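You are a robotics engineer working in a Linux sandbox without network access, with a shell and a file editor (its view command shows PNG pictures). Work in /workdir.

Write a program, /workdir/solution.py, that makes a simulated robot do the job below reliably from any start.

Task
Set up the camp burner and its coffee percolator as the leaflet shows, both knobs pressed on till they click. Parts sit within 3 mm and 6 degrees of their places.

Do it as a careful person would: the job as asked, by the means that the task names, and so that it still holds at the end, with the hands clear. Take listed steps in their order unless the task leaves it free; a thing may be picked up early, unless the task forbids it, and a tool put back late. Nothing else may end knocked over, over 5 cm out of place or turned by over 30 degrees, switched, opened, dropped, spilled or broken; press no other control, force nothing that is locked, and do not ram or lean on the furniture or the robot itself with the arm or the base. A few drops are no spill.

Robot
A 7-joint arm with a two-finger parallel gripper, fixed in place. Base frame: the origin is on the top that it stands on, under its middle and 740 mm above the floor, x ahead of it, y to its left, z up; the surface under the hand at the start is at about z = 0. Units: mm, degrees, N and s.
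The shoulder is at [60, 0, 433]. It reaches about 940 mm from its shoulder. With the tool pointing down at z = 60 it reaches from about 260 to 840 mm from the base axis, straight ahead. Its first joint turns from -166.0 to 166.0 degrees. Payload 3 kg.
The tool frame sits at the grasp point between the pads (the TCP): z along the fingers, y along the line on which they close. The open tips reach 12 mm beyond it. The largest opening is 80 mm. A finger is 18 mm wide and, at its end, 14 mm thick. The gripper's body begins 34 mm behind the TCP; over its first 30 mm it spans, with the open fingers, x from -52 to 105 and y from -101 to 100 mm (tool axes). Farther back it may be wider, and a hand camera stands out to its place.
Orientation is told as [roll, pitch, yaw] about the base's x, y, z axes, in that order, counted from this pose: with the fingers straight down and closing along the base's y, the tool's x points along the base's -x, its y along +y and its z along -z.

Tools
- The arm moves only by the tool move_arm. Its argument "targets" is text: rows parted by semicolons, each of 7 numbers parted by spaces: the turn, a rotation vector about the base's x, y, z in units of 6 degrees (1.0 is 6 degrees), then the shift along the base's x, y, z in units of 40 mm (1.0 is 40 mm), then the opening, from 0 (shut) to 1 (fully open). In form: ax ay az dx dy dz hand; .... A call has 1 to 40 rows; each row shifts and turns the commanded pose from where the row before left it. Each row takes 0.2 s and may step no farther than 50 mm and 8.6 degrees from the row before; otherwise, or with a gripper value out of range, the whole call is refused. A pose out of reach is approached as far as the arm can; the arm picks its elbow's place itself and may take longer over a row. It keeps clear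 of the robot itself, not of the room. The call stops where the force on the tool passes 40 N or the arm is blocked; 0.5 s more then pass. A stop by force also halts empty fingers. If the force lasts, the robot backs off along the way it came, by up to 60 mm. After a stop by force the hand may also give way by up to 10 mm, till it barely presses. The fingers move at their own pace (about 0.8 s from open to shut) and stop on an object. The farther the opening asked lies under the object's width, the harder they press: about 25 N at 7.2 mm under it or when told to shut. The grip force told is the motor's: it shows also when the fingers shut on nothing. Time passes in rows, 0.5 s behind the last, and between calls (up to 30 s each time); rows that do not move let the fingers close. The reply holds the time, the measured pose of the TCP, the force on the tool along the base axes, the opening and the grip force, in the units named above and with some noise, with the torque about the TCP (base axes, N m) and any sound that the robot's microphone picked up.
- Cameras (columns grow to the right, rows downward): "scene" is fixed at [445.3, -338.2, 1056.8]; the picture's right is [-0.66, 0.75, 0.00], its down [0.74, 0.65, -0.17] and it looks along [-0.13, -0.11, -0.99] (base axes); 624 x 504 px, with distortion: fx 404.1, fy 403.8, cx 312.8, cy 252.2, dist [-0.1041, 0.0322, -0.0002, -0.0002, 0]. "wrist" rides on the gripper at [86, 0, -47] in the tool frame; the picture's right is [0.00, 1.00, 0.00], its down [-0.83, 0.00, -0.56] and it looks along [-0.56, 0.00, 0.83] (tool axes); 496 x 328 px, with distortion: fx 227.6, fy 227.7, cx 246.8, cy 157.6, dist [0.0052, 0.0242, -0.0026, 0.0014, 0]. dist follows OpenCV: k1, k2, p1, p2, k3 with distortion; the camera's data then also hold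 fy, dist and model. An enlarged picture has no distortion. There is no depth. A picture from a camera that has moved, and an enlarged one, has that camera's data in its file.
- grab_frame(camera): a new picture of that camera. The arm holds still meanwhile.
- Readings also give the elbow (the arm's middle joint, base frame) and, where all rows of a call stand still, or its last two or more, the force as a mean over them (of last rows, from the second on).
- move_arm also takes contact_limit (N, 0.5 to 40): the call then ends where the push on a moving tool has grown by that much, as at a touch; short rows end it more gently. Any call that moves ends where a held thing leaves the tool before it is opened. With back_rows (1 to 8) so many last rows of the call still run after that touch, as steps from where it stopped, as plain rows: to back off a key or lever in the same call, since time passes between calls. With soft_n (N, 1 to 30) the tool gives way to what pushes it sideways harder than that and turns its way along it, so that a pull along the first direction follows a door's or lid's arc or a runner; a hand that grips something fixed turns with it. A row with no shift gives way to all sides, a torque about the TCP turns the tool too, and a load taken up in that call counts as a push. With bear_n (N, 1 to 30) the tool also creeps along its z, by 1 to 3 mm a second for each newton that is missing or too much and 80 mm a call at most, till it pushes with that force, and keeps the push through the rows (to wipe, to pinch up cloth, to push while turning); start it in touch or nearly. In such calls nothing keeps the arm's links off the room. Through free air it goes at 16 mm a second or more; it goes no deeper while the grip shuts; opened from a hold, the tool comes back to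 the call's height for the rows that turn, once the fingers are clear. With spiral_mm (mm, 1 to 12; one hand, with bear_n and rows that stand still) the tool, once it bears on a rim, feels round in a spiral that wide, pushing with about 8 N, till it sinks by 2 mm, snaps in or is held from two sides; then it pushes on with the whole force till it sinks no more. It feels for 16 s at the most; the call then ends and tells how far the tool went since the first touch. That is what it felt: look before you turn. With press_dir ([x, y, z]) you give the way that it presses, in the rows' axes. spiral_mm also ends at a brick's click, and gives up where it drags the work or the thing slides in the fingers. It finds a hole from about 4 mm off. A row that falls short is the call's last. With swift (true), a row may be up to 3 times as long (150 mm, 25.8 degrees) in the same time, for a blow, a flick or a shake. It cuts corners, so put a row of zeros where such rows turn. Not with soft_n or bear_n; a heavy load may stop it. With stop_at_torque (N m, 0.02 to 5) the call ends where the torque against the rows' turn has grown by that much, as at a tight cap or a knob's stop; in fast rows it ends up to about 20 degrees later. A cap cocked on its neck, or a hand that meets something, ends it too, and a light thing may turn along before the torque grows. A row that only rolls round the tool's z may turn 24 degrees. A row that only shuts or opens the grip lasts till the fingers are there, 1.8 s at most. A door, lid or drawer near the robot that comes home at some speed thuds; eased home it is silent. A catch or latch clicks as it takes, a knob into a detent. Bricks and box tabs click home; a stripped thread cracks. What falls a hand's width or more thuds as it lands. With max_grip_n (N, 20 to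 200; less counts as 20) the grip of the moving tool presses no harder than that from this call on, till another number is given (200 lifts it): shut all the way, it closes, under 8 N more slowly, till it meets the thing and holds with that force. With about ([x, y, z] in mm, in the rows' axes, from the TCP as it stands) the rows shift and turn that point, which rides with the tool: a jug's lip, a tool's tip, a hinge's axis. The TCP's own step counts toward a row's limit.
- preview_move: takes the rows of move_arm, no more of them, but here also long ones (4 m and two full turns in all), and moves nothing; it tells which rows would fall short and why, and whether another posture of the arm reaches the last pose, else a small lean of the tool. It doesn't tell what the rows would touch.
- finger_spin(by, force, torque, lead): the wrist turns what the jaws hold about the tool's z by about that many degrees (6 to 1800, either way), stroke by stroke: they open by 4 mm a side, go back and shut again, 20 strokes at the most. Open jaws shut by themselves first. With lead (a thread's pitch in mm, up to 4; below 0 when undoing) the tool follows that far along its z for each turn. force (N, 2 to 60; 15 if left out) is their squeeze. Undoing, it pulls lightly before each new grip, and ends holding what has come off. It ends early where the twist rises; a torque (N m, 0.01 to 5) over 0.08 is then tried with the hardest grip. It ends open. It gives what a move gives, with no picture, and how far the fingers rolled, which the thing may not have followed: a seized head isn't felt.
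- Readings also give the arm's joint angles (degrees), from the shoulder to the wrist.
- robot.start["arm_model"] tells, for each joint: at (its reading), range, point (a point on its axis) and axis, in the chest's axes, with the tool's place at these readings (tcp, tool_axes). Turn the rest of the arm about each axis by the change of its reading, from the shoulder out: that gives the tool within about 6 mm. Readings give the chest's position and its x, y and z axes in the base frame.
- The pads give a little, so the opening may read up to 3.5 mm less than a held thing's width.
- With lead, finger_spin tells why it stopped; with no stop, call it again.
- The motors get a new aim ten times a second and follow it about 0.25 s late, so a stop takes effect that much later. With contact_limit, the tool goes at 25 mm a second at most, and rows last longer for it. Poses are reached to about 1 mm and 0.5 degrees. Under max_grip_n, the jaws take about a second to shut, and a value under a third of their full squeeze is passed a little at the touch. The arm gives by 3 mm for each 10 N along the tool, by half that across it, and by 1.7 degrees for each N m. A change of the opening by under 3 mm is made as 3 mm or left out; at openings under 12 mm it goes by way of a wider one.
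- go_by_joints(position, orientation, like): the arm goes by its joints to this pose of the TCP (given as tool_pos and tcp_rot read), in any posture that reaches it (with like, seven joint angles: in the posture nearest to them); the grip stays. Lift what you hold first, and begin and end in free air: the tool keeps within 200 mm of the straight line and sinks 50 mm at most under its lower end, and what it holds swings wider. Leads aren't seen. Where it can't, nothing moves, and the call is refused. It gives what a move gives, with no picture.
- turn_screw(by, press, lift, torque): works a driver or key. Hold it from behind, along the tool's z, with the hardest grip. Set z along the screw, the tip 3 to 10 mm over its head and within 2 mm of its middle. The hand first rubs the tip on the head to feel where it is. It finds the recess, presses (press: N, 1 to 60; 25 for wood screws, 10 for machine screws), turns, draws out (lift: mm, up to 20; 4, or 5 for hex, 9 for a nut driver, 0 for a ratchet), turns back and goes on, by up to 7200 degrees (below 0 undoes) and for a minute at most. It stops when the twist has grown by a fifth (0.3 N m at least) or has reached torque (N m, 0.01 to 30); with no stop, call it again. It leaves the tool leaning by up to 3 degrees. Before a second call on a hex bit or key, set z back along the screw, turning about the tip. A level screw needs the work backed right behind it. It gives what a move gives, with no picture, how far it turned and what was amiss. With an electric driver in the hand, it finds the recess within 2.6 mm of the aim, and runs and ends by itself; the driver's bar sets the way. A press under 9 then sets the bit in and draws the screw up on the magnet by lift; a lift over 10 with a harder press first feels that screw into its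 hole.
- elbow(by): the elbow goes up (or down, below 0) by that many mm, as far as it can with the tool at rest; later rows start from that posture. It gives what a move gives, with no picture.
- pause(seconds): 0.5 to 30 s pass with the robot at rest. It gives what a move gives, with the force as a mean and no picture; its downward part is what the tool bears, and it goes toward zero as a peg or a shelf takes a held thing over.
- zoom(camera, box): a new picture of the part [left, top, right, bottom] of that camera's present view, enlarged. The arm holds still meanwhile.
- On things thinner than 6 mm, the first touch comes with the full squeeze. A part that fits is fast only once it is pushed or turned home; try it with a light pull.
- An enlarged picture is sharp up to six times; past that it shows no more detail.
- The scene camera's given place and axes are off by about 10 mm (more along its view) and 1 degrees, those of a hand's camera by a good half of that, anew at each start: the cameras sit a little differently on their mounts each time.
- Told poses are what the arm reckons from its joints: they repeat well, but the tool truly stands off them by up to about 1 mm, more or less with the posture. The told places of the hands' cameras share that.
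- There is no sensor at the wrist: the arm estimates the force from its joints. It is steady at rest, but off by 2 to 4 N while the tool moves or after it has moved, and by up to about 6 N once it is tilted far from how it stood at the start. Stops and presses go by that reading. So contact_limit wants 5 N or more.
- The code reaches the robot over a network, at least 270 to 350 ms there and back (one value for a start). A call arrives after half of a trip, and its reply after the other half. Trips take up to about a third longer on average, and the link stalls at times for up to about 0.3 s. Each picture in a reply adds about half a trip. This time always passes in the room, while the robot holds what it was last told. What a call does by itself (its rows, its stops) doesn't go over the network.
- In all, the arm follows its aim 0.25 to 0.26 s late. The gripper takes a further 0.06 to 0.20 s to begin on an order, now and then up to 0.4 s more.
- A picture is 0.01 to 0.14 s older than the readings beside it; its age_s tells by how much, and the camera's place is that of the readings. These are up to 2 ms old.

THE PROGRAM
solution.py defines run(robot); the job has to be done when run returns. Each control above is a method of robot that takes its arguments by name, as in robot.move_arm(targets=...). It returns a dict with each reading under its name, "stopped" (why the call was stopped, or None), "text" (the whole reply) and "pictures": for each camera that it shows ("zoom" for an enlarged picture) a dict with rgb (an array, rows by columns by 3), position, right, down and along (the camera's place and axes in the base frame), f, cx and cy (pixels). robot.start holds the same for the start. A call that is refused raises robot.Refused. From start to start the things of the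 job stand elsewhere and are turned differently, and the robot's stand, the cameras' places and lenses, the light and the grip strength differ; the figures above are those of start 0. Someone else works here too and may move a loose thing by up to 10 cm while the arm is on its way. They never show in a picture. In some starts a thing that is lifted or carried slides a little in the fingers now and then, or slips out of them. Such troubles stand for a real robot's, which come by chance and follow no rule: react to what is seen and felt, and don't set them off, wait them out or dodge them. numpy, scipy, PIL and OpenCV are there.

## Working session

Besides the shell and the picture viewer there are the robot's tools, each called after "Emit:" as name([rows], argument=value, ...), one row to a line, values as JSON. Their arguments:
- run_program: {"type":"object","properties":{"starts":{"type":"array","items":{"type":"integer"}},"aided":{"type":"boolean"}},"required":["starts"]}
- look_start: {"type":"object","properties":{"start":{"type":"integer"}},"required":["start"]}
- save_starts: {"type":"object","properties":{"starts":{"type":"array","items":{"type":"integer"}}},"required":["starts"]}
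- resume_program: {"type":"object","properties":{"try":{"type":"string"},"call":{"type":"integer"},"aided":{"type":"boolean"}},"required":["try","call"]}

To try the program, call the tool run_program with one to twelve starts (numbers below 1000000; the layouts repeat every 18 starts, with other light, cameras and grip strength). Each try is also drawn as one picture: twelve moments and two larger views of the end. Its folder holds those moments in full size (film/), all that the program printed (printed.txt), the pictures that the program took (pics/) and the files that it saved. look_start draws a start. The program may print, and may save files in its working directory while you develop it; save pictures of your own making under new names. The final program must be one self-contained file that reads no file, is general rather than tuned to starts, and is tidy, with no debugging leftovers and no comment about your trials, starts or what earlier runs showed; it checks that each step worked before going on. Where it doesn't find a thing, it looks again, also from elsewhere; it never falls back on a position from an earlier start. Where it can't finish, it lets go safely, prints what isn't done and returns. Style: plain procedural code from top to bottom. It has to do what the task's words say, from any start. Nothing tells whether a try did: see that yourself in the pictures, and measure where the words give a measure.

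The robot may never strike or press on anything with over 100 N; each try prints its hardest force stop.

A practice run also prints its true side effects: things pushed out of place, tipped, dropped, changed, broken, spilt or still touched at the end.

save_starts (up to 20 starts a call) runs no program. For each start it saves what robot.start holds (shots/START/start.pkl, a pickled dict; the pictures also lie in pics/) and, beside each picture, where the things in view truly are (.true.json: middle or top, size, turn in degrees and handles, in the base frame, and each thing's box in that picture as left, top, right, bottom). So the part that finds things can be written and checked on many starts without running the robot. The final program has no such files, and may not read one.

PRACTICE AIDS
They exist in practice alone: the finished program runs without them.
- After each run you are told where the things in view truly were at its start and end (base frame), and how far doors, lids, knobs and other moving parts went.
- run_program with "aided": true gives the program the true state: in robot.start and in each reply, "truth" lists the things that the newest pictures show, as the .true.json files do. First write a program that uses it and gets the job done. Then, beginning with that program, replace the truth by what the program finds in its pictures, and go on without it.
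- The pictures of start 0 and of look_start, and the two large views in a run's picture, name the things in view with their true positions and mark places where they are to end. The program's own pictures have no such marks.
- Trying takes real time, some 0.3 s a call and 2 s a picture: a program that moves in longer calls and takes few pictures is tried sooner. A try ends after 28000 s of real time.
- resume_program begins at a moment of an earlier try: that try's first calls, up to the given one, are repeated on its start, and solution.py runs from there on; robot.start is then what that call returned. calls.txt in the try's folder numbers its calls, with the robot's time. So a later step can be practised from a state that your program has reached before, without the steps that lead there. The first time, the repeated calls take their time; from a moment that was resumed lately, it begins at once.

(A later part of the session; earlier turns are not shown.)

```bash
cd /workdir && cat src/c_arm.py
```

```text
# ---------------------------------------------------------------- the arm's reach and room

# Boxes round the hand in the tool's axes: x from, x to, half width, z from, z to.
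HAND = [(-21, 21, 101, -110, -34), (-52, -20, 15, -84, -45), (20, 113, 14, -110, -60), (80, 105, 14, -60, -48),
        (-35, 35, 88, -152, -110), (-46, 46, 46, -260, -110)]
# Boxes round a finger: half its breadth, its thickness from the pad outward, z from, z to.
FINGER = [(9, 14.5, -5.5, 12), (10, 18.5, -10, -5.5), (10, 20.5, -14, -10), (10.5, 22.5, -18, -14),
          (10.5, 24.5, -34, -18)]
BOARD = 8.0
ROOMY = 30.0


def read_arm(start):
    model, chest = start['arm_model'], np.array(start['chest position'])
    S.rest, S.limits = np.radians(model['at']), np.radians(model['range'])
    S.pivots, S.axes = np.array(model['point']) + chest, unit(np.array(model['axis']))
    S.rest_tool = shift(*(model['tcp'] + chest))
    S.rest_tool[:3, :3] = Rotation.from_matrix(np.array(model['tool_axes']).T).as_matrix()
    S.base = S.pivots[0] * [1, 1, 0]
    S.things = {'stand': shift(*S.base), 'robot': shift(*S.base)}


def forward(joints):
    """Tool poses, joint places and joint axes for rows of joint angles."""
    reached = np.tile(np.eye(4), (len(joints), 1, 1))
    link = reached.copy()
    places, axes = [], []
    for angles, pivot, axis in zip((joints - S.rest).T, S.pivots, S.axes):
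        places.append(reached[:, :3, :3] @ pivot + reached[:, :3, 3])
        axes.append(reached[:, :3, :3] @ axis)
        link[:, :3, :3] = Rotation.from_rotvec(np.outer(angles, axis)).as_matrix()
        link[:, :3, 3] = pivot - link[:, :3, :3] @ pivot
        reached = reached @ link
    return reached @ S.rest_tool, np.stack(places, 1), np.stack(axes, 1)


def solve(tools, joints=None):
    """Joint angles for tool poses, elbow up or near the given ones, and by how many mm they miss."""
    low, high = S.limits[:, 0] + 0.05, S.limits[:, 1] - 0.05
    low[3] = 0.66
    if joints is None:
        joints = np.tile([0, 0.5, 0, 2.1, 0, 0.55, 0], (len(tools), 1))
        joints[:, 0] = np.arctan2(tools[:, 1, 3] - S.base[1], tools[:, 0, 3] - S.base[0])
        middle = S.limits[6].mean()
        spin = joints[:, 0] - np.arctan2(-tools[:, 0, 1], tools[:, 1, 1])
        joints[:, 6] = (spin - middle + np.pi) % (2 * np.pi) - np.pi + middle
    joints = np.clip(np.broadcast_to(joints, (len(tools), 7)), low, high)
    ease = np.array([1, 1, 0.5, 1, 0.6, 1, 1])
    for _ in range(30):
        reached, places, axes = forward(joints)
        error = difference(reached, tools) * np.repeat([1 / 300, np.pi / 180], 3)
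        effect = np.concatenate([np.cross(axes, reached[:, None, :3, 3] - places) / 300, axes], 2) * ease[:, None]
        effort = np.linalg.solve(effect.transpose(0, 2, 1) @ effect + 1e-3 * np.eye(6), error[:, :, None])
        step = (effect @ effort)[:, :, 0] * ease
        joints = np.clip(joints + step / np.maximum(1, np.abs(step).max(1, keepdims=True) / 0.3), low, high)
    return joints, 300 * np.linalg.norm(error, axis=1)


def strain(joints):
    """A cost for postures near the joints' limits or with a swung elbow."""
    spare = np.degrees(np.minimum(joints - S.limits[:, 0], S.limits[:, 1] - joints))
    spare[:, 3] = np.minimum(spare[:, 3], np.degrees(joints[:, 3]) - 36)
    return (np.clip(1 - spare / [15, 15, 15, 12, 15, 12, 25], 0, 1) ** 2).sum(1) * 3 + joints[:, 2] ** 2


def points_on(names):
    return np.vstack([skin_of(name, S.things[name]) for name in names])


def obstacles(without=()):
    """Points on everything that is known to stand in the room."""
    return points_on(name for name in S.things if name not in without)


def hand_room(tools, width, points):
    """The gap between the hand at each pose and the points."""
    boxes = [(x0, x1, -half, half, z0, z1) for x0, x1, half, z0, z1 in HAND]
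    boxes += [(-half, half, width / 2, width / 2 + thick, z0, z1) for half, thick, z0, z1 in FINGER]
    room = np.full(len(tools), ROOMY)
    points = points.astype(np.float32)
    for index, tool in enumerate(tools.astype(np.float32)):
        x, y, z = tool[:3, :3].T @ (points - tool[:3, 3]).T
        near = (x > -52 - ROOMY) & (x < 113 + ROOMY) & (np.abs(y) < 101 + ROOMY) & (z < 12 + ROOMY) & (z > -290)
        if near.any():
            own = np.stack([x[near], np.abs(y[near]), z[near]])
            limits = np.array(boxes, np.float32).reshape(-1, 3, 2, 1)
            outside = np.maximum(np.maximum(limits[:, :, 0] - own, own - limits[:, :, 1]), 0)
            room[index] = min(ROOMY, np.sqrt((outside ** 2).sum(1).min()))
    return room


def floor_room(tools, wood=None):
    """The gap between the hand's body and the boards, which lie anywhere unless points of their wood are given."""
    corners = np.vstack([lattice((x0, x1), (-half, half), (z0, z1)) for x0, x1, half, z0, z1 in HAND])
    corners = corners @ tools[:, :3, :3].transpose(0, 2, 1) + tools[:, None, :3, 3]
    over_wood = wood is None or cKDTree(wood[:, :2]).query(corners[..., :2])[0] < 25
    return (corners[..., 2] - BOARD * over_wood).min(1)


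def tip_height(tools, width):
    tips = lattice((-9, 9), np.array([-1, 1]) * (width / 2 + 14.5), [12])
    return (tools[:, 2, :3] @ tips.T).min(1) + tools[:, 2, 3]


def arm_room(joints):
    """The gap between the forearm and the boards or the things that stand high."""
    points = obstacles(['robot', S.held])
    points = points[points[:, 2] > 95]
    _, places, axes = forward(joints)
    elbow, wrist, across = places[:, 3], places[:, 5], axes[:, 5]
    back = axes[:, 4] * np.sign((axes[:, 4] * (elbow - wrist)).sum(1, keepdims=True))
    balls = [wrist + length * back for length in range(0, 381, 38)] + [elbow]
    balls += [wrist + length * back + side * across for length in (0, 45, 90, 135) for side in (-72, -36, 36, 72)]
    balls = np.stack(balls, 1)
    return np.minimum(cKDTree(points).query(balls)[0], balls[..., 2] - BOARD).min(1) - 60


def load_room(tools, points):
    """The gap between the held part and the points or the boards."""
    skin = SKINS[kind(S.held)]
    tree, size = cKDTree(skin), np.linalg.norm(skin, axis=1).max() + ROOMY
    room = []
    for pose in tools @ S.grip:
        near = apply(np.linalg.inv(pose), points[np.linalg.norm(points - pose[:3, 3], axis=1) < size])
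        gap = max(tree.query(near, distance_upper_bound=ROOMY)[0].min(initial=ROOMY) - 3, 0)
        room.append(min(gap, apply(pose, skin)[:, 2].min() - BOARD))
    return np.array(room)


def free_room(tools, joints):
    """The least gap round the arm, the hand and what it holds, in free air."""
    points = obstacles([S.held])
    gaps = [hand_room(tools, S.width, points), floor_room(tools), arm_room(joints), tools[:, 2, 3] - 15 - BOARD]
    return np.min(gaps + ([load_room(tools, points)] if S.held else []), 0)


# ---------------------------------------------------------------- moving

def take_readings(reply):
    S.tool = shift(*reply['tool_pos'])
    S.tool[:3, :3] = Rotation.from_euler('xyz', reply['tcp_rot'], degrees=True).as_matrix() @ DOWN[:3, :3]
    S.joints, S.width = np.radians(reply['joint angles']), reply['gripper_width']
    S.force = np.array(reply['ft_force'])  #dev
    S.clicked = S.clicked or 'snap' in reply['text'] or 'click' in reply['text']
    if reply['stopped'] or np.abs(difference(S.tool, S.aim)).max() > 10:
        S.aim = S.tool
    return not reply['stopped']


def as_rows(poses):
    steps = difference(np.array([S.aim, *poses[:-1]]), np.array(poses))
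    return ';'.join(' '.join(f'{value:.5f}' for value in (*step[3:] / 6, *step[:3] / 40, S.opening / 80))
                    for step in steps)


def follow(poses, **options):
    """Runs one row to each pose; False if the arm was stopped or fell short."""
    for first in range(0, len(poses), 40):
        part = poses[first:first + 40]
        rows = as_rows(part)
        S.aim = part[-1]
        if not take_readings(S.robot.move_arm(targets=rows, **options)) or S.aim is S.tool:
            return False
    return True


def line(start, end, pace):
    step = difference(start, end)
    count = int(max(np.linalg.norm(step[:3]), np.linalg.norm(step[3:]) * 4) / pace) + 1
    return [moved(start, step * (index + 1) / count) for index in range(count)]


def glide(goal, pace=8.0):
    """A short straight move, and a moment for the arm to come to rest."""
    return follow(line(S.aim, goal, pace) + [goal] * 2)


def feel(goal, limit=6.0, pace=3.0):
    """A slow straight move that ends at a touch; False if it touched."""
    return follow(line(S.aim, goal, pace), contact_limit=limit)


def rise(height):
    return glide(shift(z=height) @ S.aim, 6)


def set_opening(width):
    S.opening = float(np.clip(width, 0, 80))
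    return follow([S.aim])


def way_out(tool, joints):
    """The tool pose, at the given one or a little to a side, from which the way up is the most roomy."""
    scores, aside = [], np.vstack([np.zeros(3), circle(25, 0, 18), circle(50, 0, 30)])
    for step in aside:
        way = np.array([shift(*step * share + [0, 0, height]) @ tool
                        for share, height in ((0, 0), (0.3, 0), (0.6, 0), (1, 0), (1, 30), (1, 60), (1, 100), (1, 140))])
        reached, miss = solve(way, joints)
        room = np.minimum(free_room(way, reached), 20)
        scores.append(room.mean() + 3 * room[1:].min() - np.linalg.norm(step) / 20 - miss[3])
    return shift(*aside[np.argmax(scores)]) @ tool


def routes(goal):
    """Joint paths to a tool pose: the direct one, then over ever higher points, at last with steps to the side."""
    ends = np.array([S.tool, goal])
    start, ((end,), (miss,)) = S.joints, solve(goal[None])
    if miss > 0.5:
        return
    yield [start, end]
    for aside in (False, True):
        feet = np.array([way_out(S.tool, start), way_out(goal, end)]) if aside else ends
        outward = feet[:, :3, 3] * [1, 1, 0] - S.base
        for level in np.arange(ends[:, 2, 3].min() + 25, ends[:, 2, 3].max() + 300, 30):
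            for pull in (0, 0.35, 0.8):
                tops = feet.copy()
                tops[:, 2, 3] = np.maximum(tops[:, 2, 3], level)
                tops[:, :3, 3] += pull * (unit(outward) * 470 - outward)
                up, down = (solve(np.array([foot, *line(foot, top, 50)]), joints)[0]
                            for foot, top, joints in zip(feet, tops, (start, end)))
                yield [start, *up, *down[::-1], end]


def plan_route(goal):
    """The lowest route that keeps its distance from everything, as poses one row apart; else None."""
    best, best_lack = None, 12.0
    for corners in routes(goal):
        joints = np.vstack([np.linspace(a, b, int(np.abs(b - a).max() / 0.02) + 2)
                            for a, b in zip(corners, corners[1:])])
        tools = forward(joints)[0]
        steps = difference(tools[:-1], tools[1:])
        gone = np.cumsum([0, *np.maximum(np.linalg.norm(steps[:, :3], axis=1), 3 * np.linalg.norm(steps[:, 3:], axis=1))])
        marks = np.linspace(0, gone[-1], int(gone[-1] / 10) + 2)
        joints = np.stack([np.interp(marks, gone, column) for column in joints.T], 1)
        tools = forward(joints)[0]
        room = free_room(tools, joints)
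        wanted = np.minimum(10 if S.tight else 20, np.minimum(room[0] + 0.15 * marks, room[-1] + 0.15 * marks[::-1]))
        lack = np.max(np.where(wanted - room > np.maximum(0.5 * wanted, 2.5), 99, wanted - room))
        if lack < best_lack - 1:
            best, best_lack = (tools, room), lack
        if lack < 1:
            break
    if best is None:
        return None
    tools, room = best
    offsets = np.linspace(difference(tools[0], S.aim), difference(tools[-1], goal), len(tools))
    tools = [moved(tool, offset) for tool, offset in zip(tools, offsets)]
    poses, index = [], 0
    while index < len(tools) - 1:
        in_the_open = 1 < index < len(tools) - 4 and room[index:index + 4].min() > 18
        index += 2 if in_the_open else 1
        poses.append(tools[index])
    return poses + [goal] * 2


def arm_clear(goal):
    """Whether the arm stays clear at a tool pose in the posture that it has picked, which may not be the planned one."""
    room = arm_room(solve(goal[None], S.joints)[0])[0]
    note('  arm room %.0f' % room) if room < 6 else 0  #dev
    return room > -2


def travel(goal):
    """Takes the hand through free air to a tool pose; False if it didn't get there."""
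    for _ in range(2):
        poses = plan_route(goal)
        note('travel', goal[:3, 3].round(), poses and len(poses))  #dev
        if poses is None or not (follow(poses[:-7]) and arm_clear(goal) and follow(poses[-7:])):
            return False
        miss = difference(S.tool, goal)
        if np.abs(miss).max() < 2:
            return True
        S.aim = S.tool
    return False
```

```bash
cd /workdir && cat src/d_vision.py
```

```text
# ---------------------------------------------------------------- pictures

def told_camera(picture):
    pose = shift(*picture['position'])
    axes = np.stack([picture['right'], picture['down'], picture['along']], 1)
    pose[:3, :3] = Rotation.from_matrix(axes).as_matrix()
    return pose


def make_view(picture):
    """A picture without distortion and in nearly linear light, with its camera's data."""
    rgb, centre = np.asarray(picture['rgb']), np.array([picture['cx'], picture['cy']])
    lens = np.array([[picture['f'], 0, centre[0]], [0, picture.get('fy', picture['f']), centre[1]], [0, 0, 1]])
    if np.any(picture.get('dist')):
        plain = np.array([[picture['f'], 0, centre[0]], [0, picture['f'], centre[1]], [0, 0, 1]])
        maps = cv2.initUndistortRectifyMap(lens, np.array(picture['dist']), None, plain, rgb.shape[1::-1], cv2.CV_32F)
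        rgb = cv2.remap(rgb, *maps, cv2.INTER_CUBIC, borderMode=cv2.BORDER_REPLICATE)
    light = cv2.GaussianBlur((rgb.astype(np.float32) / 255) ** 1.8, (0, 0), 0.9)
    tones = cv2.cvtColor(cv2.GaussianBlur(rgb.astype(np.float32) / 255, (0, 0), 0.6), cv2.COLOR_RGB2HSV)
    tones[..., 0] = (tones[..., 0] + 60) % 360 - 60
    view = SimpleNamespace(light=light, tones=tones, told=told_camera(picture), f=picture['f'], centre=centre,
                           size=np.array(rgb.shape[1::-1]), width=S.width, maps={})
    view.tool = view.told @ np.linalg.inv(S.mount)
    view.load = (S.held, view.tool @ S.grip) if S.held else None
    view.number, view.rgb = S.count, rgb  #dev
    return view


def camera(view):
    return view.told @ S.mount_error


def project(view, points):
    """Pixels and depths of points."""
    own = apply(np.linalg.inv(camera(view)), points)
    depth = np.maximum(own[..., 2:], 1)
    return own[..., :2] / depth * view.f + view.centre, depth[..., 0]


def inside(view, pixels):
    return ((pixels > 3) & (pixels < view.size - 4)).all(-1)


def sample(view, image, points):
    """The values of an image of the view at points in the room; zero outside it."""
    pixels = project(view, points)[0]
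    column, row = (np.clip(pixels[..., i] + 0.5, 0, view.size[i] - 1).astype(np.int32) for i in (0, 1))
    return image[row, column] * inside(view, pixels)


def snapshot():
    return make_view(S.robot.grab_frame(camera='wrist')['pictures']['wrist'])


def close_up(points, margin):
    """An enlarged picture of the hand camera that holds the points and so many mm round them."""
    lens = S.robot.start['pictures']['wrist']
    size = np.array(lens['rgb'].shape[1::-1])
    own = apply(np.linalg.inv(S.tool @ S.mount @ S.mount_error), points)
    depth = np.maximum(own[:, 2:], 20)
    pixels = np.clip(own[:, :2] / depth * lens['f'] + [lens['cx'], lens['cy']], 0, size)
    span = np.ptp(pixels, axis=0) + 2 * margin * lens['f'] / np.median(depth)
    span = np.round(size * np.clip((span / size).max(), 1 / 6, 1))
    corner = np.round(np.clip((pixels.min(0) + pixels.max(0) - span) / 2, 0, size - span))
    box = [int(value) for value in (*corner, *(corner + span))]
    return make_view(S.robot.zoom(camera='wrist', box=box)['pictures']['zoom'])


FINGER_SHAPE = [slab([(-1, 12), (15, 12), (16, -5), (26, -22), (26, -34), (9, -34), (9, -20), (-1, -7)],
                     9.5, turn(z=90), drawn=False)]


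def fingers(view):
    return [view.tool @ turn(z=side) @ shift(y=view.width / 2) for side in (0, 180)]


def in_sight(view, name, pose, points):
    """Which points of a thing neither it, nor other things, nor the fingers hide."""
    eye = camera(view)[:3, 3]
    screens = [(solids_of(name, pose), pose)]
    screens += [(SHAPES[kind(other)], at) for other, at in S.things.items() if other not in (name, S.held)
                and other != 'rack' and (other in LARGE or distance(at, pose) < 200)]
    screens += [(FINGER_SHAPE, at) for at in fingers(view)]
    if view.load and view.load[0] != name:
        screens.append((SHAPES[kind(view.load[0])], view.load[1]))
    seen = inside(view, project(view, points)[0])
    for solids, at in screens:
        if seen.any():
            seen[seen] = ~hidden(solids, at, points[seen], eye)
    return seen


def visible_edges(view, name, pose, pixels_apart):
    """Points and directions, in a thing's own frame, of its edges that a view should show."""
    eye = apply(np.linalg.inv(pose), camera(view)[:3, 3])
    points, directions = outline(solids_of(name, pose), eye, max(0.7, pixels_apart * np.linalg.norm(eye) / view.f))
    seen = in_sight(view, name, pose, apply(pose, points))
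    return points[seen], directions[seen]


def edge_pixels(view, pose, points, directions):
    """Pixels, normals in the picture and depths of a thing's edge points."""
    pixels, depth = project(view, apply(pose, points))
    along = unit(project(view, apply(pose, points + 0.05 * directions))[0] - pixels)
    return pixels, along[:, ::-1] * [-1, 1], depth


# ---------------------------------------------------------------- matching edges

def balance(normals):
    """Weights for edge points, with which a few edges across a thing count beside many along it."""
    doubled = (normals[:, 0] + 1j * normals[:, 1]) ** 2
    weights = 1 / (1.15 + (doubled * doubled.mean().conjugate()).real)
    return weights / weights.mean()


def nearest_edges(view, pixels, normals, reach):
    """How many pixels along its normal each point lies from an edge, and how clear that edge is (0 to 1)."""
    steps = np.arange(-int(reach) - 3, int(reach) + 4, dtype=np.float32)
    profile = 0
    for aside in (-1.5, 0, 1.5):
        at = (pixels + aside * normals[:, ::-1] * [-1, 1])[:, None] + normals[:, None] * steps[:, None]
        profile += cv2.remap(view.light, at.astype(np.float32), None, cv2.INTER_LINEAR, borderMode=cv2.BORDER_REPLICATE)
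    slope = np.linalg.norm(profile[:, 2:] - profile[:, :-2], axis=2)
    before, middle, after = slope[:, :-2], slope[:, 1:-1], slope[:, 2:]
    contrast = middle / np.sqrt(np.linalg.norm(profile[:, 2:-2], axis=2) + 0.1)
    clear = np.clip((contrast - 0.02) / 0.08, 0, 1.5) * ((middle >= before) & (middle > after))
    best = np.arange(len(pixels)), (clear * np.exp(-0.5 * (steps[2:-2] / (0.6 * reach)) ** 2)).argmax(1)
    bend = np.minimum(before[best] - 2 * middle[best] + after[best], -1e-6)
    offsets = steps[2:-2][best[1]] + np.clip(0.5 * (before[best] - after[best]) / bend, -0.5, 0.5)
    return offsets, np.minimum(clear[best], 1)


def edge_maps(view, scale):
    """For twelve directions, how near each pixel of the reduced picture is to an edge across it."""
    if scale not in view.maps:
        image = cv2.resize(view.light, None, fx=1 / scale, fy=1 / scale, interpolation=cv2.INTER_AREA)
        dx, dy = (cv2.Sobel(image, cv2.CV_32F, *order) for order in ((1, 0), (0, 1)))
        norm = 1.8 * (3 * np.linalg.norm(image, axis=2) + 0.1)
        xx, xy, yy = ((a * b).sum(2) / norm for a, b in ((dx, dx), (dx, dy), (dy, dy)))
        maps = []
        for angle in np.arange(12) * np.pi / 12:
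            c, s = float(np.cos(angle)), float(np.sin(angle))
            across = np.sqrt(np.abs(c * c * xx + 2 * c * s * xy + s * s * yy))
            along = np.sqrt(np.abs(s * s * xx - 2 * c * s * xy + c * c * yy))
            strength = np.maximum(across - 2 * along - 0.01, 0)
            maps.append(np.pad(cv2.GaussianBlur(strength / (strength + 0.05), (0, 0), 0.7), 1))
        view.maps[scale] = np.array(maps)
    return view.maps[scale]


def sweep(view, name, pose, offsets, pitch):
    """How well a thing's edges match with it shifted by each offset; these lie so many mm apart."""
    depth = project(view, pose[:3, 3])[1]
    scale = max(1, int(0.8 * pitch * view.f / depth + 0.5))
    points, directions = visible_edges(view, name, pose, max(3, 2 * scale))
    if len(points) < 8:
        return np.zeros(len(offsets))
    maps = edge_maps(view, scale)
    normals = edge_pixels(view, pose, points, directions)[1]
    layers = np.round(np.arctan2(normals[:, 1], normals[:, 0]) * 12 / np.pi).astype(int) % 12
    pixels = (project(view, apply(pose, points) + offsets[:, None])[0] + 0.5) / scale + 1
    column, row = (np.clip(pixels[..., i], 0, maps.shape[2 - i] - 1).astype(np.int32) for i in (0, 1))
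    return maps[layers, row, column] @ balance(normals) / (len(points) + 4)


def fit(views, name, pose, spread, reach, axes=np.eye(3)):
    """Draws a thing's edges onto those of views, from a reach of so many mm down to a pixel or two.

    spread tells how far the pose may be off: mm along, then degrees about the given axes.
    Returns the pose, the share of its edges that were found, and the information on the pose.
    """
    frame = np.kron(np.eye(2), axes)
    prior, start = frame @ np.diag(1 / np.square(spread, dtype=float)) @ frame.T, pose
    for index, coarseness in enumerate([*np.linspace(1, 0, 8), 0, 0]):
        if index % 4 == 0:
            edges = [(view, *visible_edges(view, name, pose, 4)) for view in views]
            edges = [entry for entry in edges if len(entry[1]) >= 12]
            if not edges:
                return start, 0.0, np.zeros((6, 6))
        information, pull, shares = 0, prior @ difference(pose, start), []
        for view, points, directions in edges:
            pixel_reach = 2 * max(0.5 * reach * view.f / project(view, start[:3, 3])[1], 1) ** coarseness
            pixels, normals, depth = edge_pixels(view, pose, points, directions)
            offsets, clear = nearest_edges(view, pixels, normals, pixel_reach)
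            slant = (normals * (pixels - view.centre)).sum(1, keepdims=True) / view.f
            push = np.hstack([normals, -slant]) @ camera(view)[:3, :3].T * (view.f / depth)[:, None]
            effect = np.hstack([push, np.radians(np.cross(points @ pose[:3, :3].T, push))])
            weights = clear / (1 + (2.5 * offsets / pixel_reach) ** 2) ** 2 / pixel_reach ** 2
            information = information + effect.T @ (effect * weights[:, None])
            pull = pull + effect.T @ (weights * offsets)
            shares.extend(balance(normals) * clear * np.exp(-0.5 * offsets ** 2))
        pose = moved(pose, np.linalg.solve(information + prior, pull))
    return pose, float(np.mean(shares)), information


def match(views, name, starts, reach, spread, axes=np.eye(3), pitch=1.0, depth=0):
    """The best fit from several starts, each tried up to reach mm along the first two axes and depth along the third."""
    steps = np.arange(-reach, reach + 0.1, pitch)
    offsets = lattice(steps, steps, np.arange(-depth, depth + 0.1, pitch)) @ axes.T
    scores = np.array([sum(sweep(view, name, start, offsets, pitch) for view in views) for start in starts])
    fits = [fit(views, name, shift(*offsets[scores[index].argmax()]) @ starts[index], spread, 1.5 * pitch, axes)
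            for index in np.argsort(-scores.max(1))[:4]]
    return max(fits, key=lambda result: result[1])


# ---------------------------------------------------------------- telling the things apart

# The least and the most hue (degrees), saturation and brightness of each thing.
SILVER, BLUE, DARK = ((-60, 0, 0.27), (300, 0.24, 1)), ((205, 0.2, 0), (248, 1, 1)), ((-60, 0, 0), (300, 0.45, 0.38))
PAINTS = {'burner': ((85, 0.09, 0.12), (175, 0.5, 0.7)), 'pot': BLUE, 'lid': BLUE, 'knobbed lid': BLUE,
          'gas knob': ((-20, 0.42, 0.2), (16, 1, 1)), 'lid knob': ((20, 0.5, 0.25), (37, 1, 1)),
          'burner head': ((35, 0.53, 0.2), (60, 1, 1)), 'burner cap': ((-60, 0, 0), (300, 0.25, 0.4)),
          'basket': SILVER, 'spreader plate': SILVER, 'pump stem': SILVER, 'stem foot': SILVER,
          'support': DARK, 'full rack': DARK, 'board': ((26, 0.18, 0.22), (52, 0.52, 1))}
# The height of the rim by which each thing is best known.
MAIN_RIM = {'gas knob': 14, 'burner head': 26, 'burner cap': 13, 'support': 44, 'pot': 120, 'pump stem': 3,
            'basket': 38, 'spreader plate': 3, 'lid': 8, 'lid knob': 13, 'knobbed lid': 8}
# The tilts at which a fallen part may rest, each with the tilt under which it falls to the rest before it.
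RESTS = {'gas knob': {90: 45, 180: 103}, 'burner head': {45: 10, 90: 78, 180: 102}, 'burner cap': {90: 72, 180: 92},
         'support': {90: 5}, 'pot': {92: 25, 180: 135}, 'pump stem': {101: 20}, 'basket': {90: 50, 180: 112},
         'spreader plate': {160: 76, 180: 170}, 'lid': {160: 75, 180: 170}, 'lid knob': {95: 38, 180: 92},
         'knobbed lid': {140: 60}}
KEYED = ('burner', 'support', 'pot', 'full rack')


def painted(view, name):
    """A mask of the pixels that have a thing's colour."""
    return cv2.inRange(view.tones, *PAINTS[kind(name)]) > 0


def covered(view, without=()):
    """A mask of the pixels that the fingers and the known things take up."""
    mask = np.zeros(view.size[::-1], np.uint8)
    skins = [skin_of(name, pose) for name, pose in S.things.items() if name not in (*LARGE, 'rack', S.held, *without)]
    for skin in skins + [apply(pose, surface(FINGER_SHAPE, 20)) for pose in fingers(view)]:
        cv2.fillConvexPoly(mask, cv2.convexHull(project(view, skin)[0].astype(np.int32)), 1)
    return mask > 0


def share_in_sight(view, name, pose):
    """How much of a thing's edges neither the picture's border nor anything else hides."""
    eye, solids = camera(view)[:3, 3], solids_of(name, pose)
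    points = apply(pose, outline(solids, apply(np.linalg.inv(pose), eye), 3)[0])
    return in_sight(view, name, pose, points[~hidden(solids, pose, points, eye)]).mean()


def likeness(view, name, pose, quality):
    """The quality of a fit, lowered if the thing's colour isn't there or little of it is in sight.

    The rack's wooden ring is told from the lid knob by its dark hole.
    """
    skin = SKINS[kind(name)]
    skin = skin[in_sight(view, name, pose, apply(pose, skin))]
    middle, rim = (sample(view, view.tones[..., 2], apply(pose, circle(radius, 15, 2))).mean() for radius in (5, 14))
    if not len(skin) or name == 'lid knob' and not astray(pose) and middle < 0.65 * rim:
        return 0.0
    colour = sample(view, painted(view, name), apply(pose, skin * (1 if name == 'full rack' else [0.9, 0.9, 1]))).mean()
    return quality * min(1, colour / 0.55) * min(1, share_in_sight(view, name, pose) / 0.65)


def turned_to_handle(view, pose):
    """The pot's pose turned to where its dark handle shows, if it shows."""
    yaws = np.arange(0, 360, 3)
    bar = np.vstack([spaced(a, b, 5) for a, b in loop(np.array([(54, 0, 104), (72, 0, 102), (78, 0, 52), (56, 0, 40)]))[:3]])
    points = np.array([apply(pose @ turn(z=yaw), bar) for yaw in yaws])
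    seen = ~hidden(SHAPES['pot'][:1], pose, points.reshape(-1, 3), camera(view)[:3, 3]).reshape(len(yaws), -1)
    shade = np.log(sample(view, view.tones[..., 2], points) + 0.03)
    darker = np.minimum(np.roll(shade, 3, 0), np.roll(shade, -3, 0)) - shade
    scores = (np.tanh(3 * darker) * sample(view, painted(view, 'support'), points) * seen).sum(1)
    return pose @ turn(z=yaws[scores.argmax()]) if scores.max() > 5 else pose


def stances(view, name, pose, feet, most_lean=0):
    """Poses with the foot at given heights, level or leaning, that keep a part's main rim on its line of sight."""
    eye, height = camera(view)[:3, 3], MAIN_RIM[kind(name)]
    sight = apply(pose, (0, 0, height)) - eye
    step = min(7, 330 / SKINS[kind(name)][:, 2].max())
    leans = [turn(*axis) for lean in np.arange(step, most_lean, step) for axis in circle(lean, 0, 1.2 * step)]
    return [shift(*(eye + sight * (foot + lean[2, 2] * height - eye[2]) / sight[2])) @ lean
            @ turn(z=heading(pose)) @ shift(z=-height) for lean in leans or [np.eye(4)] for foot in feet]


def match_rack(view, support, pitch):
    """The best fit of the full rack to a view in which one of its supports seems to stand so, either way round."""
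    starts = [shift(*support[:2, 3], BOARD) @ turn(z=heading(support) + yaw) @ flip @ np.linalg.inv(holder)
              for yaw in (0, -3, 3, -6, 6) for holder in HOLDERS.values()
              for flip in (np.eye(4), turn(z=180), shift(x=-15) @ turn(z=180))]
    return match([view], 'full rack', starts, 6, [9, 9, 0.7, 0.3, 0.3, 4], pitch=pitch)


def wood_share(view, name, pose):
    """How much of the ground round a part is a board's wood."""
    around = circle(RADII[kind(name)] + 6, pose[2, 3] if tilt(pose) < 26 else 4, 3) + middle_of(name, pose) * [1, 1, 0]
    around = around[in_sight(view, name, pose, around)]
    return sample(view, painted(view, 'board'), around).mean() if len(around) > 8 else 0.5


def measure_loose(view, name, pose):
    """The pose of a part near the given one, on the table, a board or a board's edge, and how like the part it looks."""
    spin = 5 if kind(name) in KEYED else 0.01
    if name == 'full rack':
        best = match_rack(view, pose, 1.5)
    elif astray(pose):
        best = match([view], name, [pose], 2, [1, 1, 0.2, 0.4, 0.4, 1], camera(view)[:3, :3])
    elif kind(name) == 'support':
        near = distance(camera(view), pose) < 220
        best, farther = (match([view], name, [pose], reach, [2, 2, 0.5, 0.5, 0.5, 1]) for reach in (5 if near else 1, 9))
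        if farther[1] > best[1] + 0.2:
            best = farther
    else:
        wood = wood_share(view, name, pose)
        starts = stances(view, name, pose, [BOARD] if wood > 0.8 else [0, BOARD])
        best = match([view], name, starts, 5, [9, 9, 0.7, 0.5, 0.5, spin])
        starts = stances(view, name, best[0], [5.5], 12 if name == 'pot' else 25) + [pose]
        leaning = match([view], name, starts, 4, [9, 9, 1.5, 5, 5, spin])
        if leaning[1] > best[1] + (0.15 if wood > 0.8 else 0.04):
            best = leaning
    if name == 'pot' and not astray(pose):
        best = match([view], name, [turned_to_handle(view, best[0]) @ turn(z=yaw) for yaw in (0, -2, 2)], 1, [2, 2, 1, 1, 1, 3])
    return best[0], likeness(view, name, *best[:2])


def attitudes(name, tilts):
    """Poses that tip a part about its middle by the given angles to every side."""
    keyed, step = kind(name) in KEYED, np.clip(300 / SIZES[kind(name)], 8, 18)
    return np.array([turn(z=yaw) @ turn(y=angle) @ turn(z=spin) @ shift(*-CENTRES[kind(name)]) for angle in tilts
                     for yaw in np.linspace(0, 360, int((1 if keyed else np.sin(np.radians(angle))) * 360 / step) + 1, False)
                     for spin in ((0, 90, 270) if kind(name) == 'support' and angle > 45 else (90,))])


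def on_the_ground(name, poses):
    """The poses shifted so that the part's lowest point is at height zero."""
    lowest = (poses[:, 2, :3] @ SKINS[kind(name)].T).min(1) + poses[:, 2, 3]
    return shifted(poses, np.outer(lowest, [0, 0, -1]))


def measure_any_way(views, name, middle):
    """The pose of a part that lies any way up near a place, and how like the part it looks in views from all round.

    The pose that explains the most edges wins; one that would hang in the air counts less.
    """
    step, results = np.clip(300 / SIZES[kind(name)], 9, 18), []
    for tilts in np.array_split(np.linspace(0, 180, int(180 / step) + 1), 6):
        pose = match(views, name, shift(*middle) @ attitudes(name, tilts), 16, [9] * 6, pitch=4, depth=12)[0]
        if kind(name) in KEYED:
            pose = match(views, name, [pose @ turn(z=yaw) for yaw in range(0, 360, 8)], 2, [4] * 6, pitch=2)[0]
        about = middle_of(name, pose)
        starts = [shift(*about) @ turn(*axis) @ shift(*-about) @ pose for axis in [np.zeros(3), *circle(3.5, 0, 3)]]
        pose, quality, _ = match(views, name, starts, 3, [4] * 6, pitch=1.5, depth=4.5)
        lowest, wood = skin_of(name, pose)[:, 2].min(), np.mean([wood_share(view, name, pose) for view in views])
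        score = np.mean([likeness(view, name, pose, quality) for view in views]) * (lowest > -3)
        resting = BOARD * (wood > 0.85) - 2.5 < lowest < BOARD * (wood > 0.1) + 2.5
        edges = sum(len(visible_edges(view, name, pose, 4)[0]) for view in views)
        results.append(((score - 0.3) * edges * (1 if resting else 0.6), pose, score))
    note('  any way', *('%.0f:%.2f/%.0f' % (tilt(pose), score, evidence) for evidence, pose, score in results))  #dev
    return max(results, key=lambda entry: entry[0])[1:]


def likely_poses(view, name):
    """Where a view may show a thing that isn't known yet, as likeness and pose, the likeliest first."""
    any_way, racked = name in S.fallen, name == 'full rack'
    cue = 'support' if racked else 'stem foot' if name == 'pump stem' and not any_way else kind(name)
    mask, wood = painted(view, cue) & ~covered(view, S.built if name == 'burner' else ()), painted(view, 'board')
    skin = SKINS[cue][::len(SKINS[cue]) // 30] * [0.8, 0.8, 1]
    ways = [turn(z=yaw) for yaw in range(0, 360, 15 if racked else 360)]
    if any_way:
        ways = on_the_ground(name, attitudes(name, [0, *RESTS[cue]]))
    steps, tiles, found = np.arange(-30, 30, 2.5), np.arange(-600, 601, 60), []

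    def promise(entry):
        off = np.linalg.norm(entry[1][:2, 3] - S.fallen[name][:2]) if any_way else 0
        return entry[0] / (1 + (off / 300) ** 2)

    for tile in lattice(tiles, tiles, [0 if name == 'burner' else 6]):
        place, offsets = shift(*tile + S.middle), lattice(steps, steps, [0])
        if np.linalg.norm(tile) > (620 if any_way else 520) or not inside(view, project(view, place[:3, 3])[0]):
            continue
        if racked:
            offsets = offsets[sample(view, wood, apply(place, circle(28, 0, 8)) + offsets[:, None]).mean(1) > 0.45]
        for pose in place @ ways:
            shares = sample(view, mask, apply(pose, skin) + offsets[:, None]).mean(1)
            fitting = np.flatnonzero(shares > 0.35)
            if len(fitting):
                scores = sweep(view, cue, pose, offsets[fitting], 2.5) * np.minimum(shares[fitting], 0.7)
                found.append((scores.max(), shift(*offsets[fitting[scores.argmax()]]) @ pose))
    results, tried = [], []
    for _, pose in sorted(found, key=promise, reverse=True):
        if len(tried) < 5 + 3 * any_way and all(np.linalg.norm(middle_of(cue, pose) - other) > 20 for other in tried):
            starts = [pose @ turn(z=yaw) for yaw in range(0, 360, 8 if cue in KEYED else 360)]
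            lean = 5 if any_way else 0.5
            pose, quality, _ = match([view], cue, starts, 7.5, [9, 9, 6, lean, lean, 5], pitch=1.5)
            tried.append(middle_of(cue, pose))
            if racked:
                pose, quality, _ = match_rack(view, pose, 2.0)
            results.append((likeness(view, name if racked else cue, pose, quality), pose if any_way else upright(pose)))
    return sorted(results, key=promise, reverse=True)


def leaflet_pose(views):
    """How well views show the leaflet, a white sheet that leans back from the burner, and its pose."""
    whites = [(np.log(view.tones[..., 2] * (1 - view.tones[..., 1]) + 0.02) + 4) * ~covered(view) for view in views]
    inner, outer = (apply(SHEET, np.vstack([spaced(a, b, np.linalg.norm(b - a) / 14)
                                            for a, b in rectangle(210 + rim, 150 + rim, 0)['segments']]))
                    for rim in (-6, 7))
    offsets, found = lattice(range(-240, 241, 6), range(120, 380, 6), [0]), []
    for yaw in np.arange(0, 360, 2.5):
        frame, scores = shift(*S.middle) @ turn(z=yaw), 0
        for view, white in zip(views, whites):
            within, without = (sample(view, white, apply(frame, rim + offsets[:, None])) for rim in (inner, outer))
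            scores += ((np.tanh(4 * (within - without)) - 0.5) * (within * without > 0)).mean(1)
        found.append((scores.max(), frame @ shift(*offsets[scores.argmax()])))
    score, pose = max(found, key=lambda entry: entry[0])
    return score, upright(fit(views[-1:], 'leaflet', pose, [9, 9, 0.5, 0.1, 0.1, 3], 10)[0])
```

```bash
cd /workdir && cat src/e_find.py
```

```text
# ---------------------------------------------------------------- looking round

def choose(tools, costs):
    """The given tool poses that the arm can take in free air, the cheapest first."""
    joints, miss = solve(tools)
    tools, joints, costs = tools[miss < 0.5], joints[miss < 0.5], costs[miss < 0.5]
    if not len(tools):
        return tools
    room = free_room(tools, joints)
    costs = costs + strain(joints) + 0.15 * np.linalg.norm(joints - S.joints, axis=1) + 10 / np.maximum(room, 1)
    return tools[[index for index in np.argsort(costs) if room[index] > 12]]


def look_at(target, span, toward=(0, 0, -1), side=None):
    """Points the hand camera at a place from so far, along a direction and with its picture's right to a side."""
    tools = np.array([turn(z=yaw) @ DOWN @ turn(y=pitch) for yaw in range(0, 360, 15) for pitch in (34, 22, 10, -2, -12)])
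    cameras = tools @ S.mount
    tools[:, :3, 3] = target - span * cameras[:, :3, 2] - cameras[:, :3, 3]
    costs = 4 * np.linalg.norm(cameras[:, :3, 2] - unit(np.array(toward, float)), axis=1)
    if side is not None:
        costs += 2 * np.linalg.norm(cameras[:, :3, 0] - side, axis=1)
    return any(travel(tool) for tool in choose(tools, costs)[:3])


def calibrate(views):
    """Finds how the hand camera sits on its mount, and the burner's pose, from views of the burner."""
    slack = np.diag(np.square([0.3, 0.3, 0.3, 0.1, 0.1, 0.1]))
    for reach in (24, 4.5, 0):
        burner, sightings = S.things['burner'], []
        for view in views:
            steps = np.arange(-reach, reach + 1, 1.5)
            offsets = lattice(steps, steps, steps[::3]) @ camera(view)[:3, :3].T
            start = shift(*offsets[sweep(view, 'burner', burner, offsets, 1.5).argmax()]) @ burner
            starts = [start @ turn(z=yaw) for yaw in (np.arange(-6, 6.1, 1.5) if reach else [0])]
            pose, quality, information = match([view], 'burner', starts, 1, [9, 9, 9, 0.7, 0.7, 4])
            if quality > 0.5:
                weight = np.linalg.inv(np.linalg.inv(information + 1e-6 * np.eye(6)) + slack)
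                sightings.append((camera(view), pose, np.linalg.cholesky(weight).T))
        if len(sightings) < 3:
            return False

        def misfit(x):
            stands, mount = moved(burner, x[:6]), moved(np.eye(4), x[6:])
            errors = [weight @ difference(eye @ np.linalg.inv(eye @ mount) @ stands, pose)
                      for eye, pose, weight in sightings]
            return np.concatenate(errors + [stands[2, [0, 1, 3]] / [0.003, 0.003, 1], x[6:] / [15, 15, 15, 1, 1, 1]])

        x = least_squares(misfit, np.zeros(12), loss='soft_l1').x
        S.things['burner'] = upright(moved(burner, x[:6]))
        S.mount_error = S.mount_error @ moved(np.eye(4), x[6:])
    note('mount', difference(np.eye(4), S.mount_error).round(2), 'misfit', np.abs(misfit(x)).max().round(1))  #dev
    return np.median(np.abs(misfit(x))) < 1.5


def start_up(robot):
    S.robot, S.held, S.grip, S.clicked, S.built = robot, None, None, False, ['burner']
    S.aim, S.opening, S.tight = shift(z=-1e4), 80.0, False
    S.sought, S.fallen, S.refuted = list(FINDING_ORDER), {}, []
    read_arm(robot.start)
    take_readings(robot.start)
    S.mount = np.linalg.inv(S.tool) @ told_camera(robot.start['pictures']['wrist'])
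    S.mount_error = np.eye(4)


def find_burner(around):
    """Looks for the burner near a place; returns an enlarged view of it and its pose, or None."""
    for offset in [np.zeros(3), *circle(130, 0, 200)[::2]]:
        if look_at(around + offset, 460):
            for score, pose in likely_poses(snapshot(), 'burner')[:2]:
                view = close_up(skin_of('burner', pose), 25)
                pose, quality, _ = match([view], 'burner', [pose @ turn(z=yaw) for yaw in (0, -4, 4)], 6, [9, 9, 9, 1, 1, 4])
                note('burner %.2f %.2f' % (score, likeness(view, 'burner', pose, quality)))  #dev
                if likeness(view, 'burner', pose, quality) > 0.55:
                    return view, upright(pose)
    return None


def get_bearings():
    """Finds the burner and the leaflet, and gauges the hand camera on the way; False if that fails."""
    scene = told_camera(S.robot.start['pictures']['scene'])
    S.middle = scene[:3, 3] - scene[:3, 2] * scene[2, 3] / scene[2, 2]
    glide(shift(z=max(0, 390 - S.tool[2, 3])) @ S.tool, 20)
    found = find_burner(S.middle)
    if found is None:
        return False
    views, burner, overviews = [found[0]], found[1], []
    S.things['burner'], S.middle = burner, burner[:3, 3] * [1, 1, 0]
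    for side in (1, -1):
        if look_at(S.middle, 460, side=side * burner[:3, 1]):
            overviews.append(snapshot())
            views.append(close_up(skin_of('burner', burner), 25))
            break
    for angle in range(0, 720, 100):
        side = (burner @ turn(z=angle))[:3, 1]
        if look_at(apply(burner, (0, 0, 48)), 235, side=side):
            views.append(close_up(skin_of('burner', burner), 25))
        if len(views) >= 5 and calibrate(views):
            break
    else:
        return False
    S.middle = S.things['burner'][:3, 3] * [1, 1, 0]
    for side in (1, -1, 1):
        score, pose = leaflet_pose(overviews or [snapshot()])
        note('leaflet %.2f' % score)  #dev
        if score > 0.125:
            break
        if look_at(S.middle, 520, side=side * burner[:3, 1]):
            overviews.append(snapshot())
    S.things['leaflet'] = pose
    return score > 0.08


FINDING_ORDER = ('pot', 'lid', 'full rack', 'gas knob', 'lid knob', 'burner head', 'basket', 'spreader plate',
                 'pump stem', 'burner cap')
# Places to look from, along the row of things and toward the leaflet.
STATIONS = [(230, 0, 0), (-230, 0, 0), (0, 0, 0), (310, -70, 0), (-310, -70, 0), (160, -110, 0), (-160, -110, 0),
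            (290, 70, 0), (-290, 70, 0)]


def remember(name, pose):
    if name == 'full rack':
        S.things.update({support: pose @ holder for support, holder in HOLDERS.items()})
    S.things[name.replace('full ', '')] = pose
    S.sought.remove(name)
    S.fallen.pop(name, None)


def lose(name, middle):
    """Forgets a part's pose, and notes the place near which it may now lie any way up."""
    note('LOSE', name, middle.round())  #dev
    S.things.pop(name, None)
    S.sought.append(name)
    S.fallen[name] = middle
    S.refuted = []


def is_ring(name, middle):
    """Whether what seems to be the lid knob is where the rack's wooden ring stands."""
    return (name == 'lid knob' and 'rack' in S.things
            and np.linalg.norm(middle - middle_of('rack', S.things['rack'] @ RING)) < 10)


def recognise(view, name, pose, least):
    """Adds a thing to the known ones if an enlarged view shows it near a pose."""
    pose, score = measure_loose(view, name, pose)
    note('  seen', name, '%.2f' % score, error(name, pose))  #dev
    if score > least:
        remember(name, pose)


def locate(name, middle):
    """Looks at a place from three sides, and adds a fallen part to the known things if it lies there."""
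    if name not in S.sought or is_ring(name, middle) or any(np.linalg.norm(middle - other) < 12 for other in S.refuted):
        return
    size = SIZES[kind(name)]
    views = [close_up(middle + (size + 18) * np.vstack([np.eye(3), -np.eye(3)]), 0) for angle in (0, 120, 240)
             if look_at(middle, 230 + 1.3 * size, turn(z=angle)[:3, :3] @ (1, 0, -1.8))]
    pose, score = measure_any_way(views, name, middle) if len(views) > 1 else (np.eye(4), 0)
    note('located', name, '%.2f' % score, middle.round(), error(name, pose))  #dev
    if score > 0.45 and not is_ring(name, middle_of(name, pose)):
        remember(name, pose)
    elif len(S.sought) == 1:
        S.refuted.append(middle)


def scan(view, least=0.55, hopeful=0.33):
    """Looks more closely at the places of a wide view where a sought thing may be."""
    sightings = []
    for name in list(S.sought):
        for score, pose in likely_poses(view, name)[:3]:
            if score > hopeful and name in S.sought:
                note(' zoom for', name, '%.2f' % score)  #dev
                near = close_up(skin_of(name, pose), 75 if name == 'full rack' else 30)
                if name in S.fallen:
                    middle = middle_of(name, pose)
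                    sightings += [(name, middle)] * int(measure_any_way([near], name, middle)[1] > least - 0.15)
                else:
                    for _, pose in [(score, pose)] if name == 'full rack' else likely_poses(near, name)[:1]:
                        recognise(near, name, pose, least)
    for name, middle in sightings:
        locate(name, middle)


def search():
    """Looks where parts have fallen, then from place to place, until every part is known.

    In the last round, a part that is still missing may lie any way up.
    """
    row = shift(*S.middle) @ turn(z=heading(S.things['leaflet']))
    for name, middle in list(S.fallen.items()):
        if name in S.sought and look_at(middle * [1, 1, 0], 380):
            scan(snapshot())
        locate(name, middle)
    for least, hopeful, span in ((0.57, 0.42, 420), (0.5, 0.3, 350), (0.5, 0.3, 480)):
        for place in apply(row, STATIONS):
            if S.sought and look_at(place * [1, 1, 0], span):
                scan(snapshot(), least, hopeful)
        if span == 350:
            S.fallen = {name: S.fallen.get(name, S.middle) for name in S.sought if name != 'full rack'}


def look_again(name, least=0.45):
    """Measures a loose part anew in an enlarged view, or forgets it if it has gone from its place."""
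    known = S.things[name]
    pose, score = measure_loose(close_up(skin_of(name, known), 15), name, known)
    note('look', name, '%.2f' % score, error(name, pose))  #dev
    if score > least * (0.6 if name in HOLDERS or astray(known) else 1):
        S.things[name] = pose
    else:
        lose(name, middle_of(name, known))
    return name in S.things


def review(view):
    """Checks that the loose parts in a wide view are still in their places."""
    for name in SEATS:
        if name in S.things and name not in S.built and share_in_sight(view, name, S.things[name]) > 0.9:
            pose, quality, _ = fit([view], name, S.things[name], [2, 2, 1, 1, 1, 1], 3)
            if likeness(view, name, pose, quality) < 0.3:
                look_again(name, 0.35)


def inspect(name):
    """Looks down on a part and its neighbours, and searches for what has gone; returns the view, or None."""
    for _ in range(3):
        if name not in S.things:
            search()
        if name not in S.things or not any(look_at(S.things[name][:3, 3], span) for span in (330, 400)):
            return None
        view, known = snapshot(), set(S.things)
        review(view)
        if name in S.things:
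            look_again(name)
        gone = known - set(S.things)
        scan(view)
        if not gone:
            break
        search()
    return view if name in S.things else None
```

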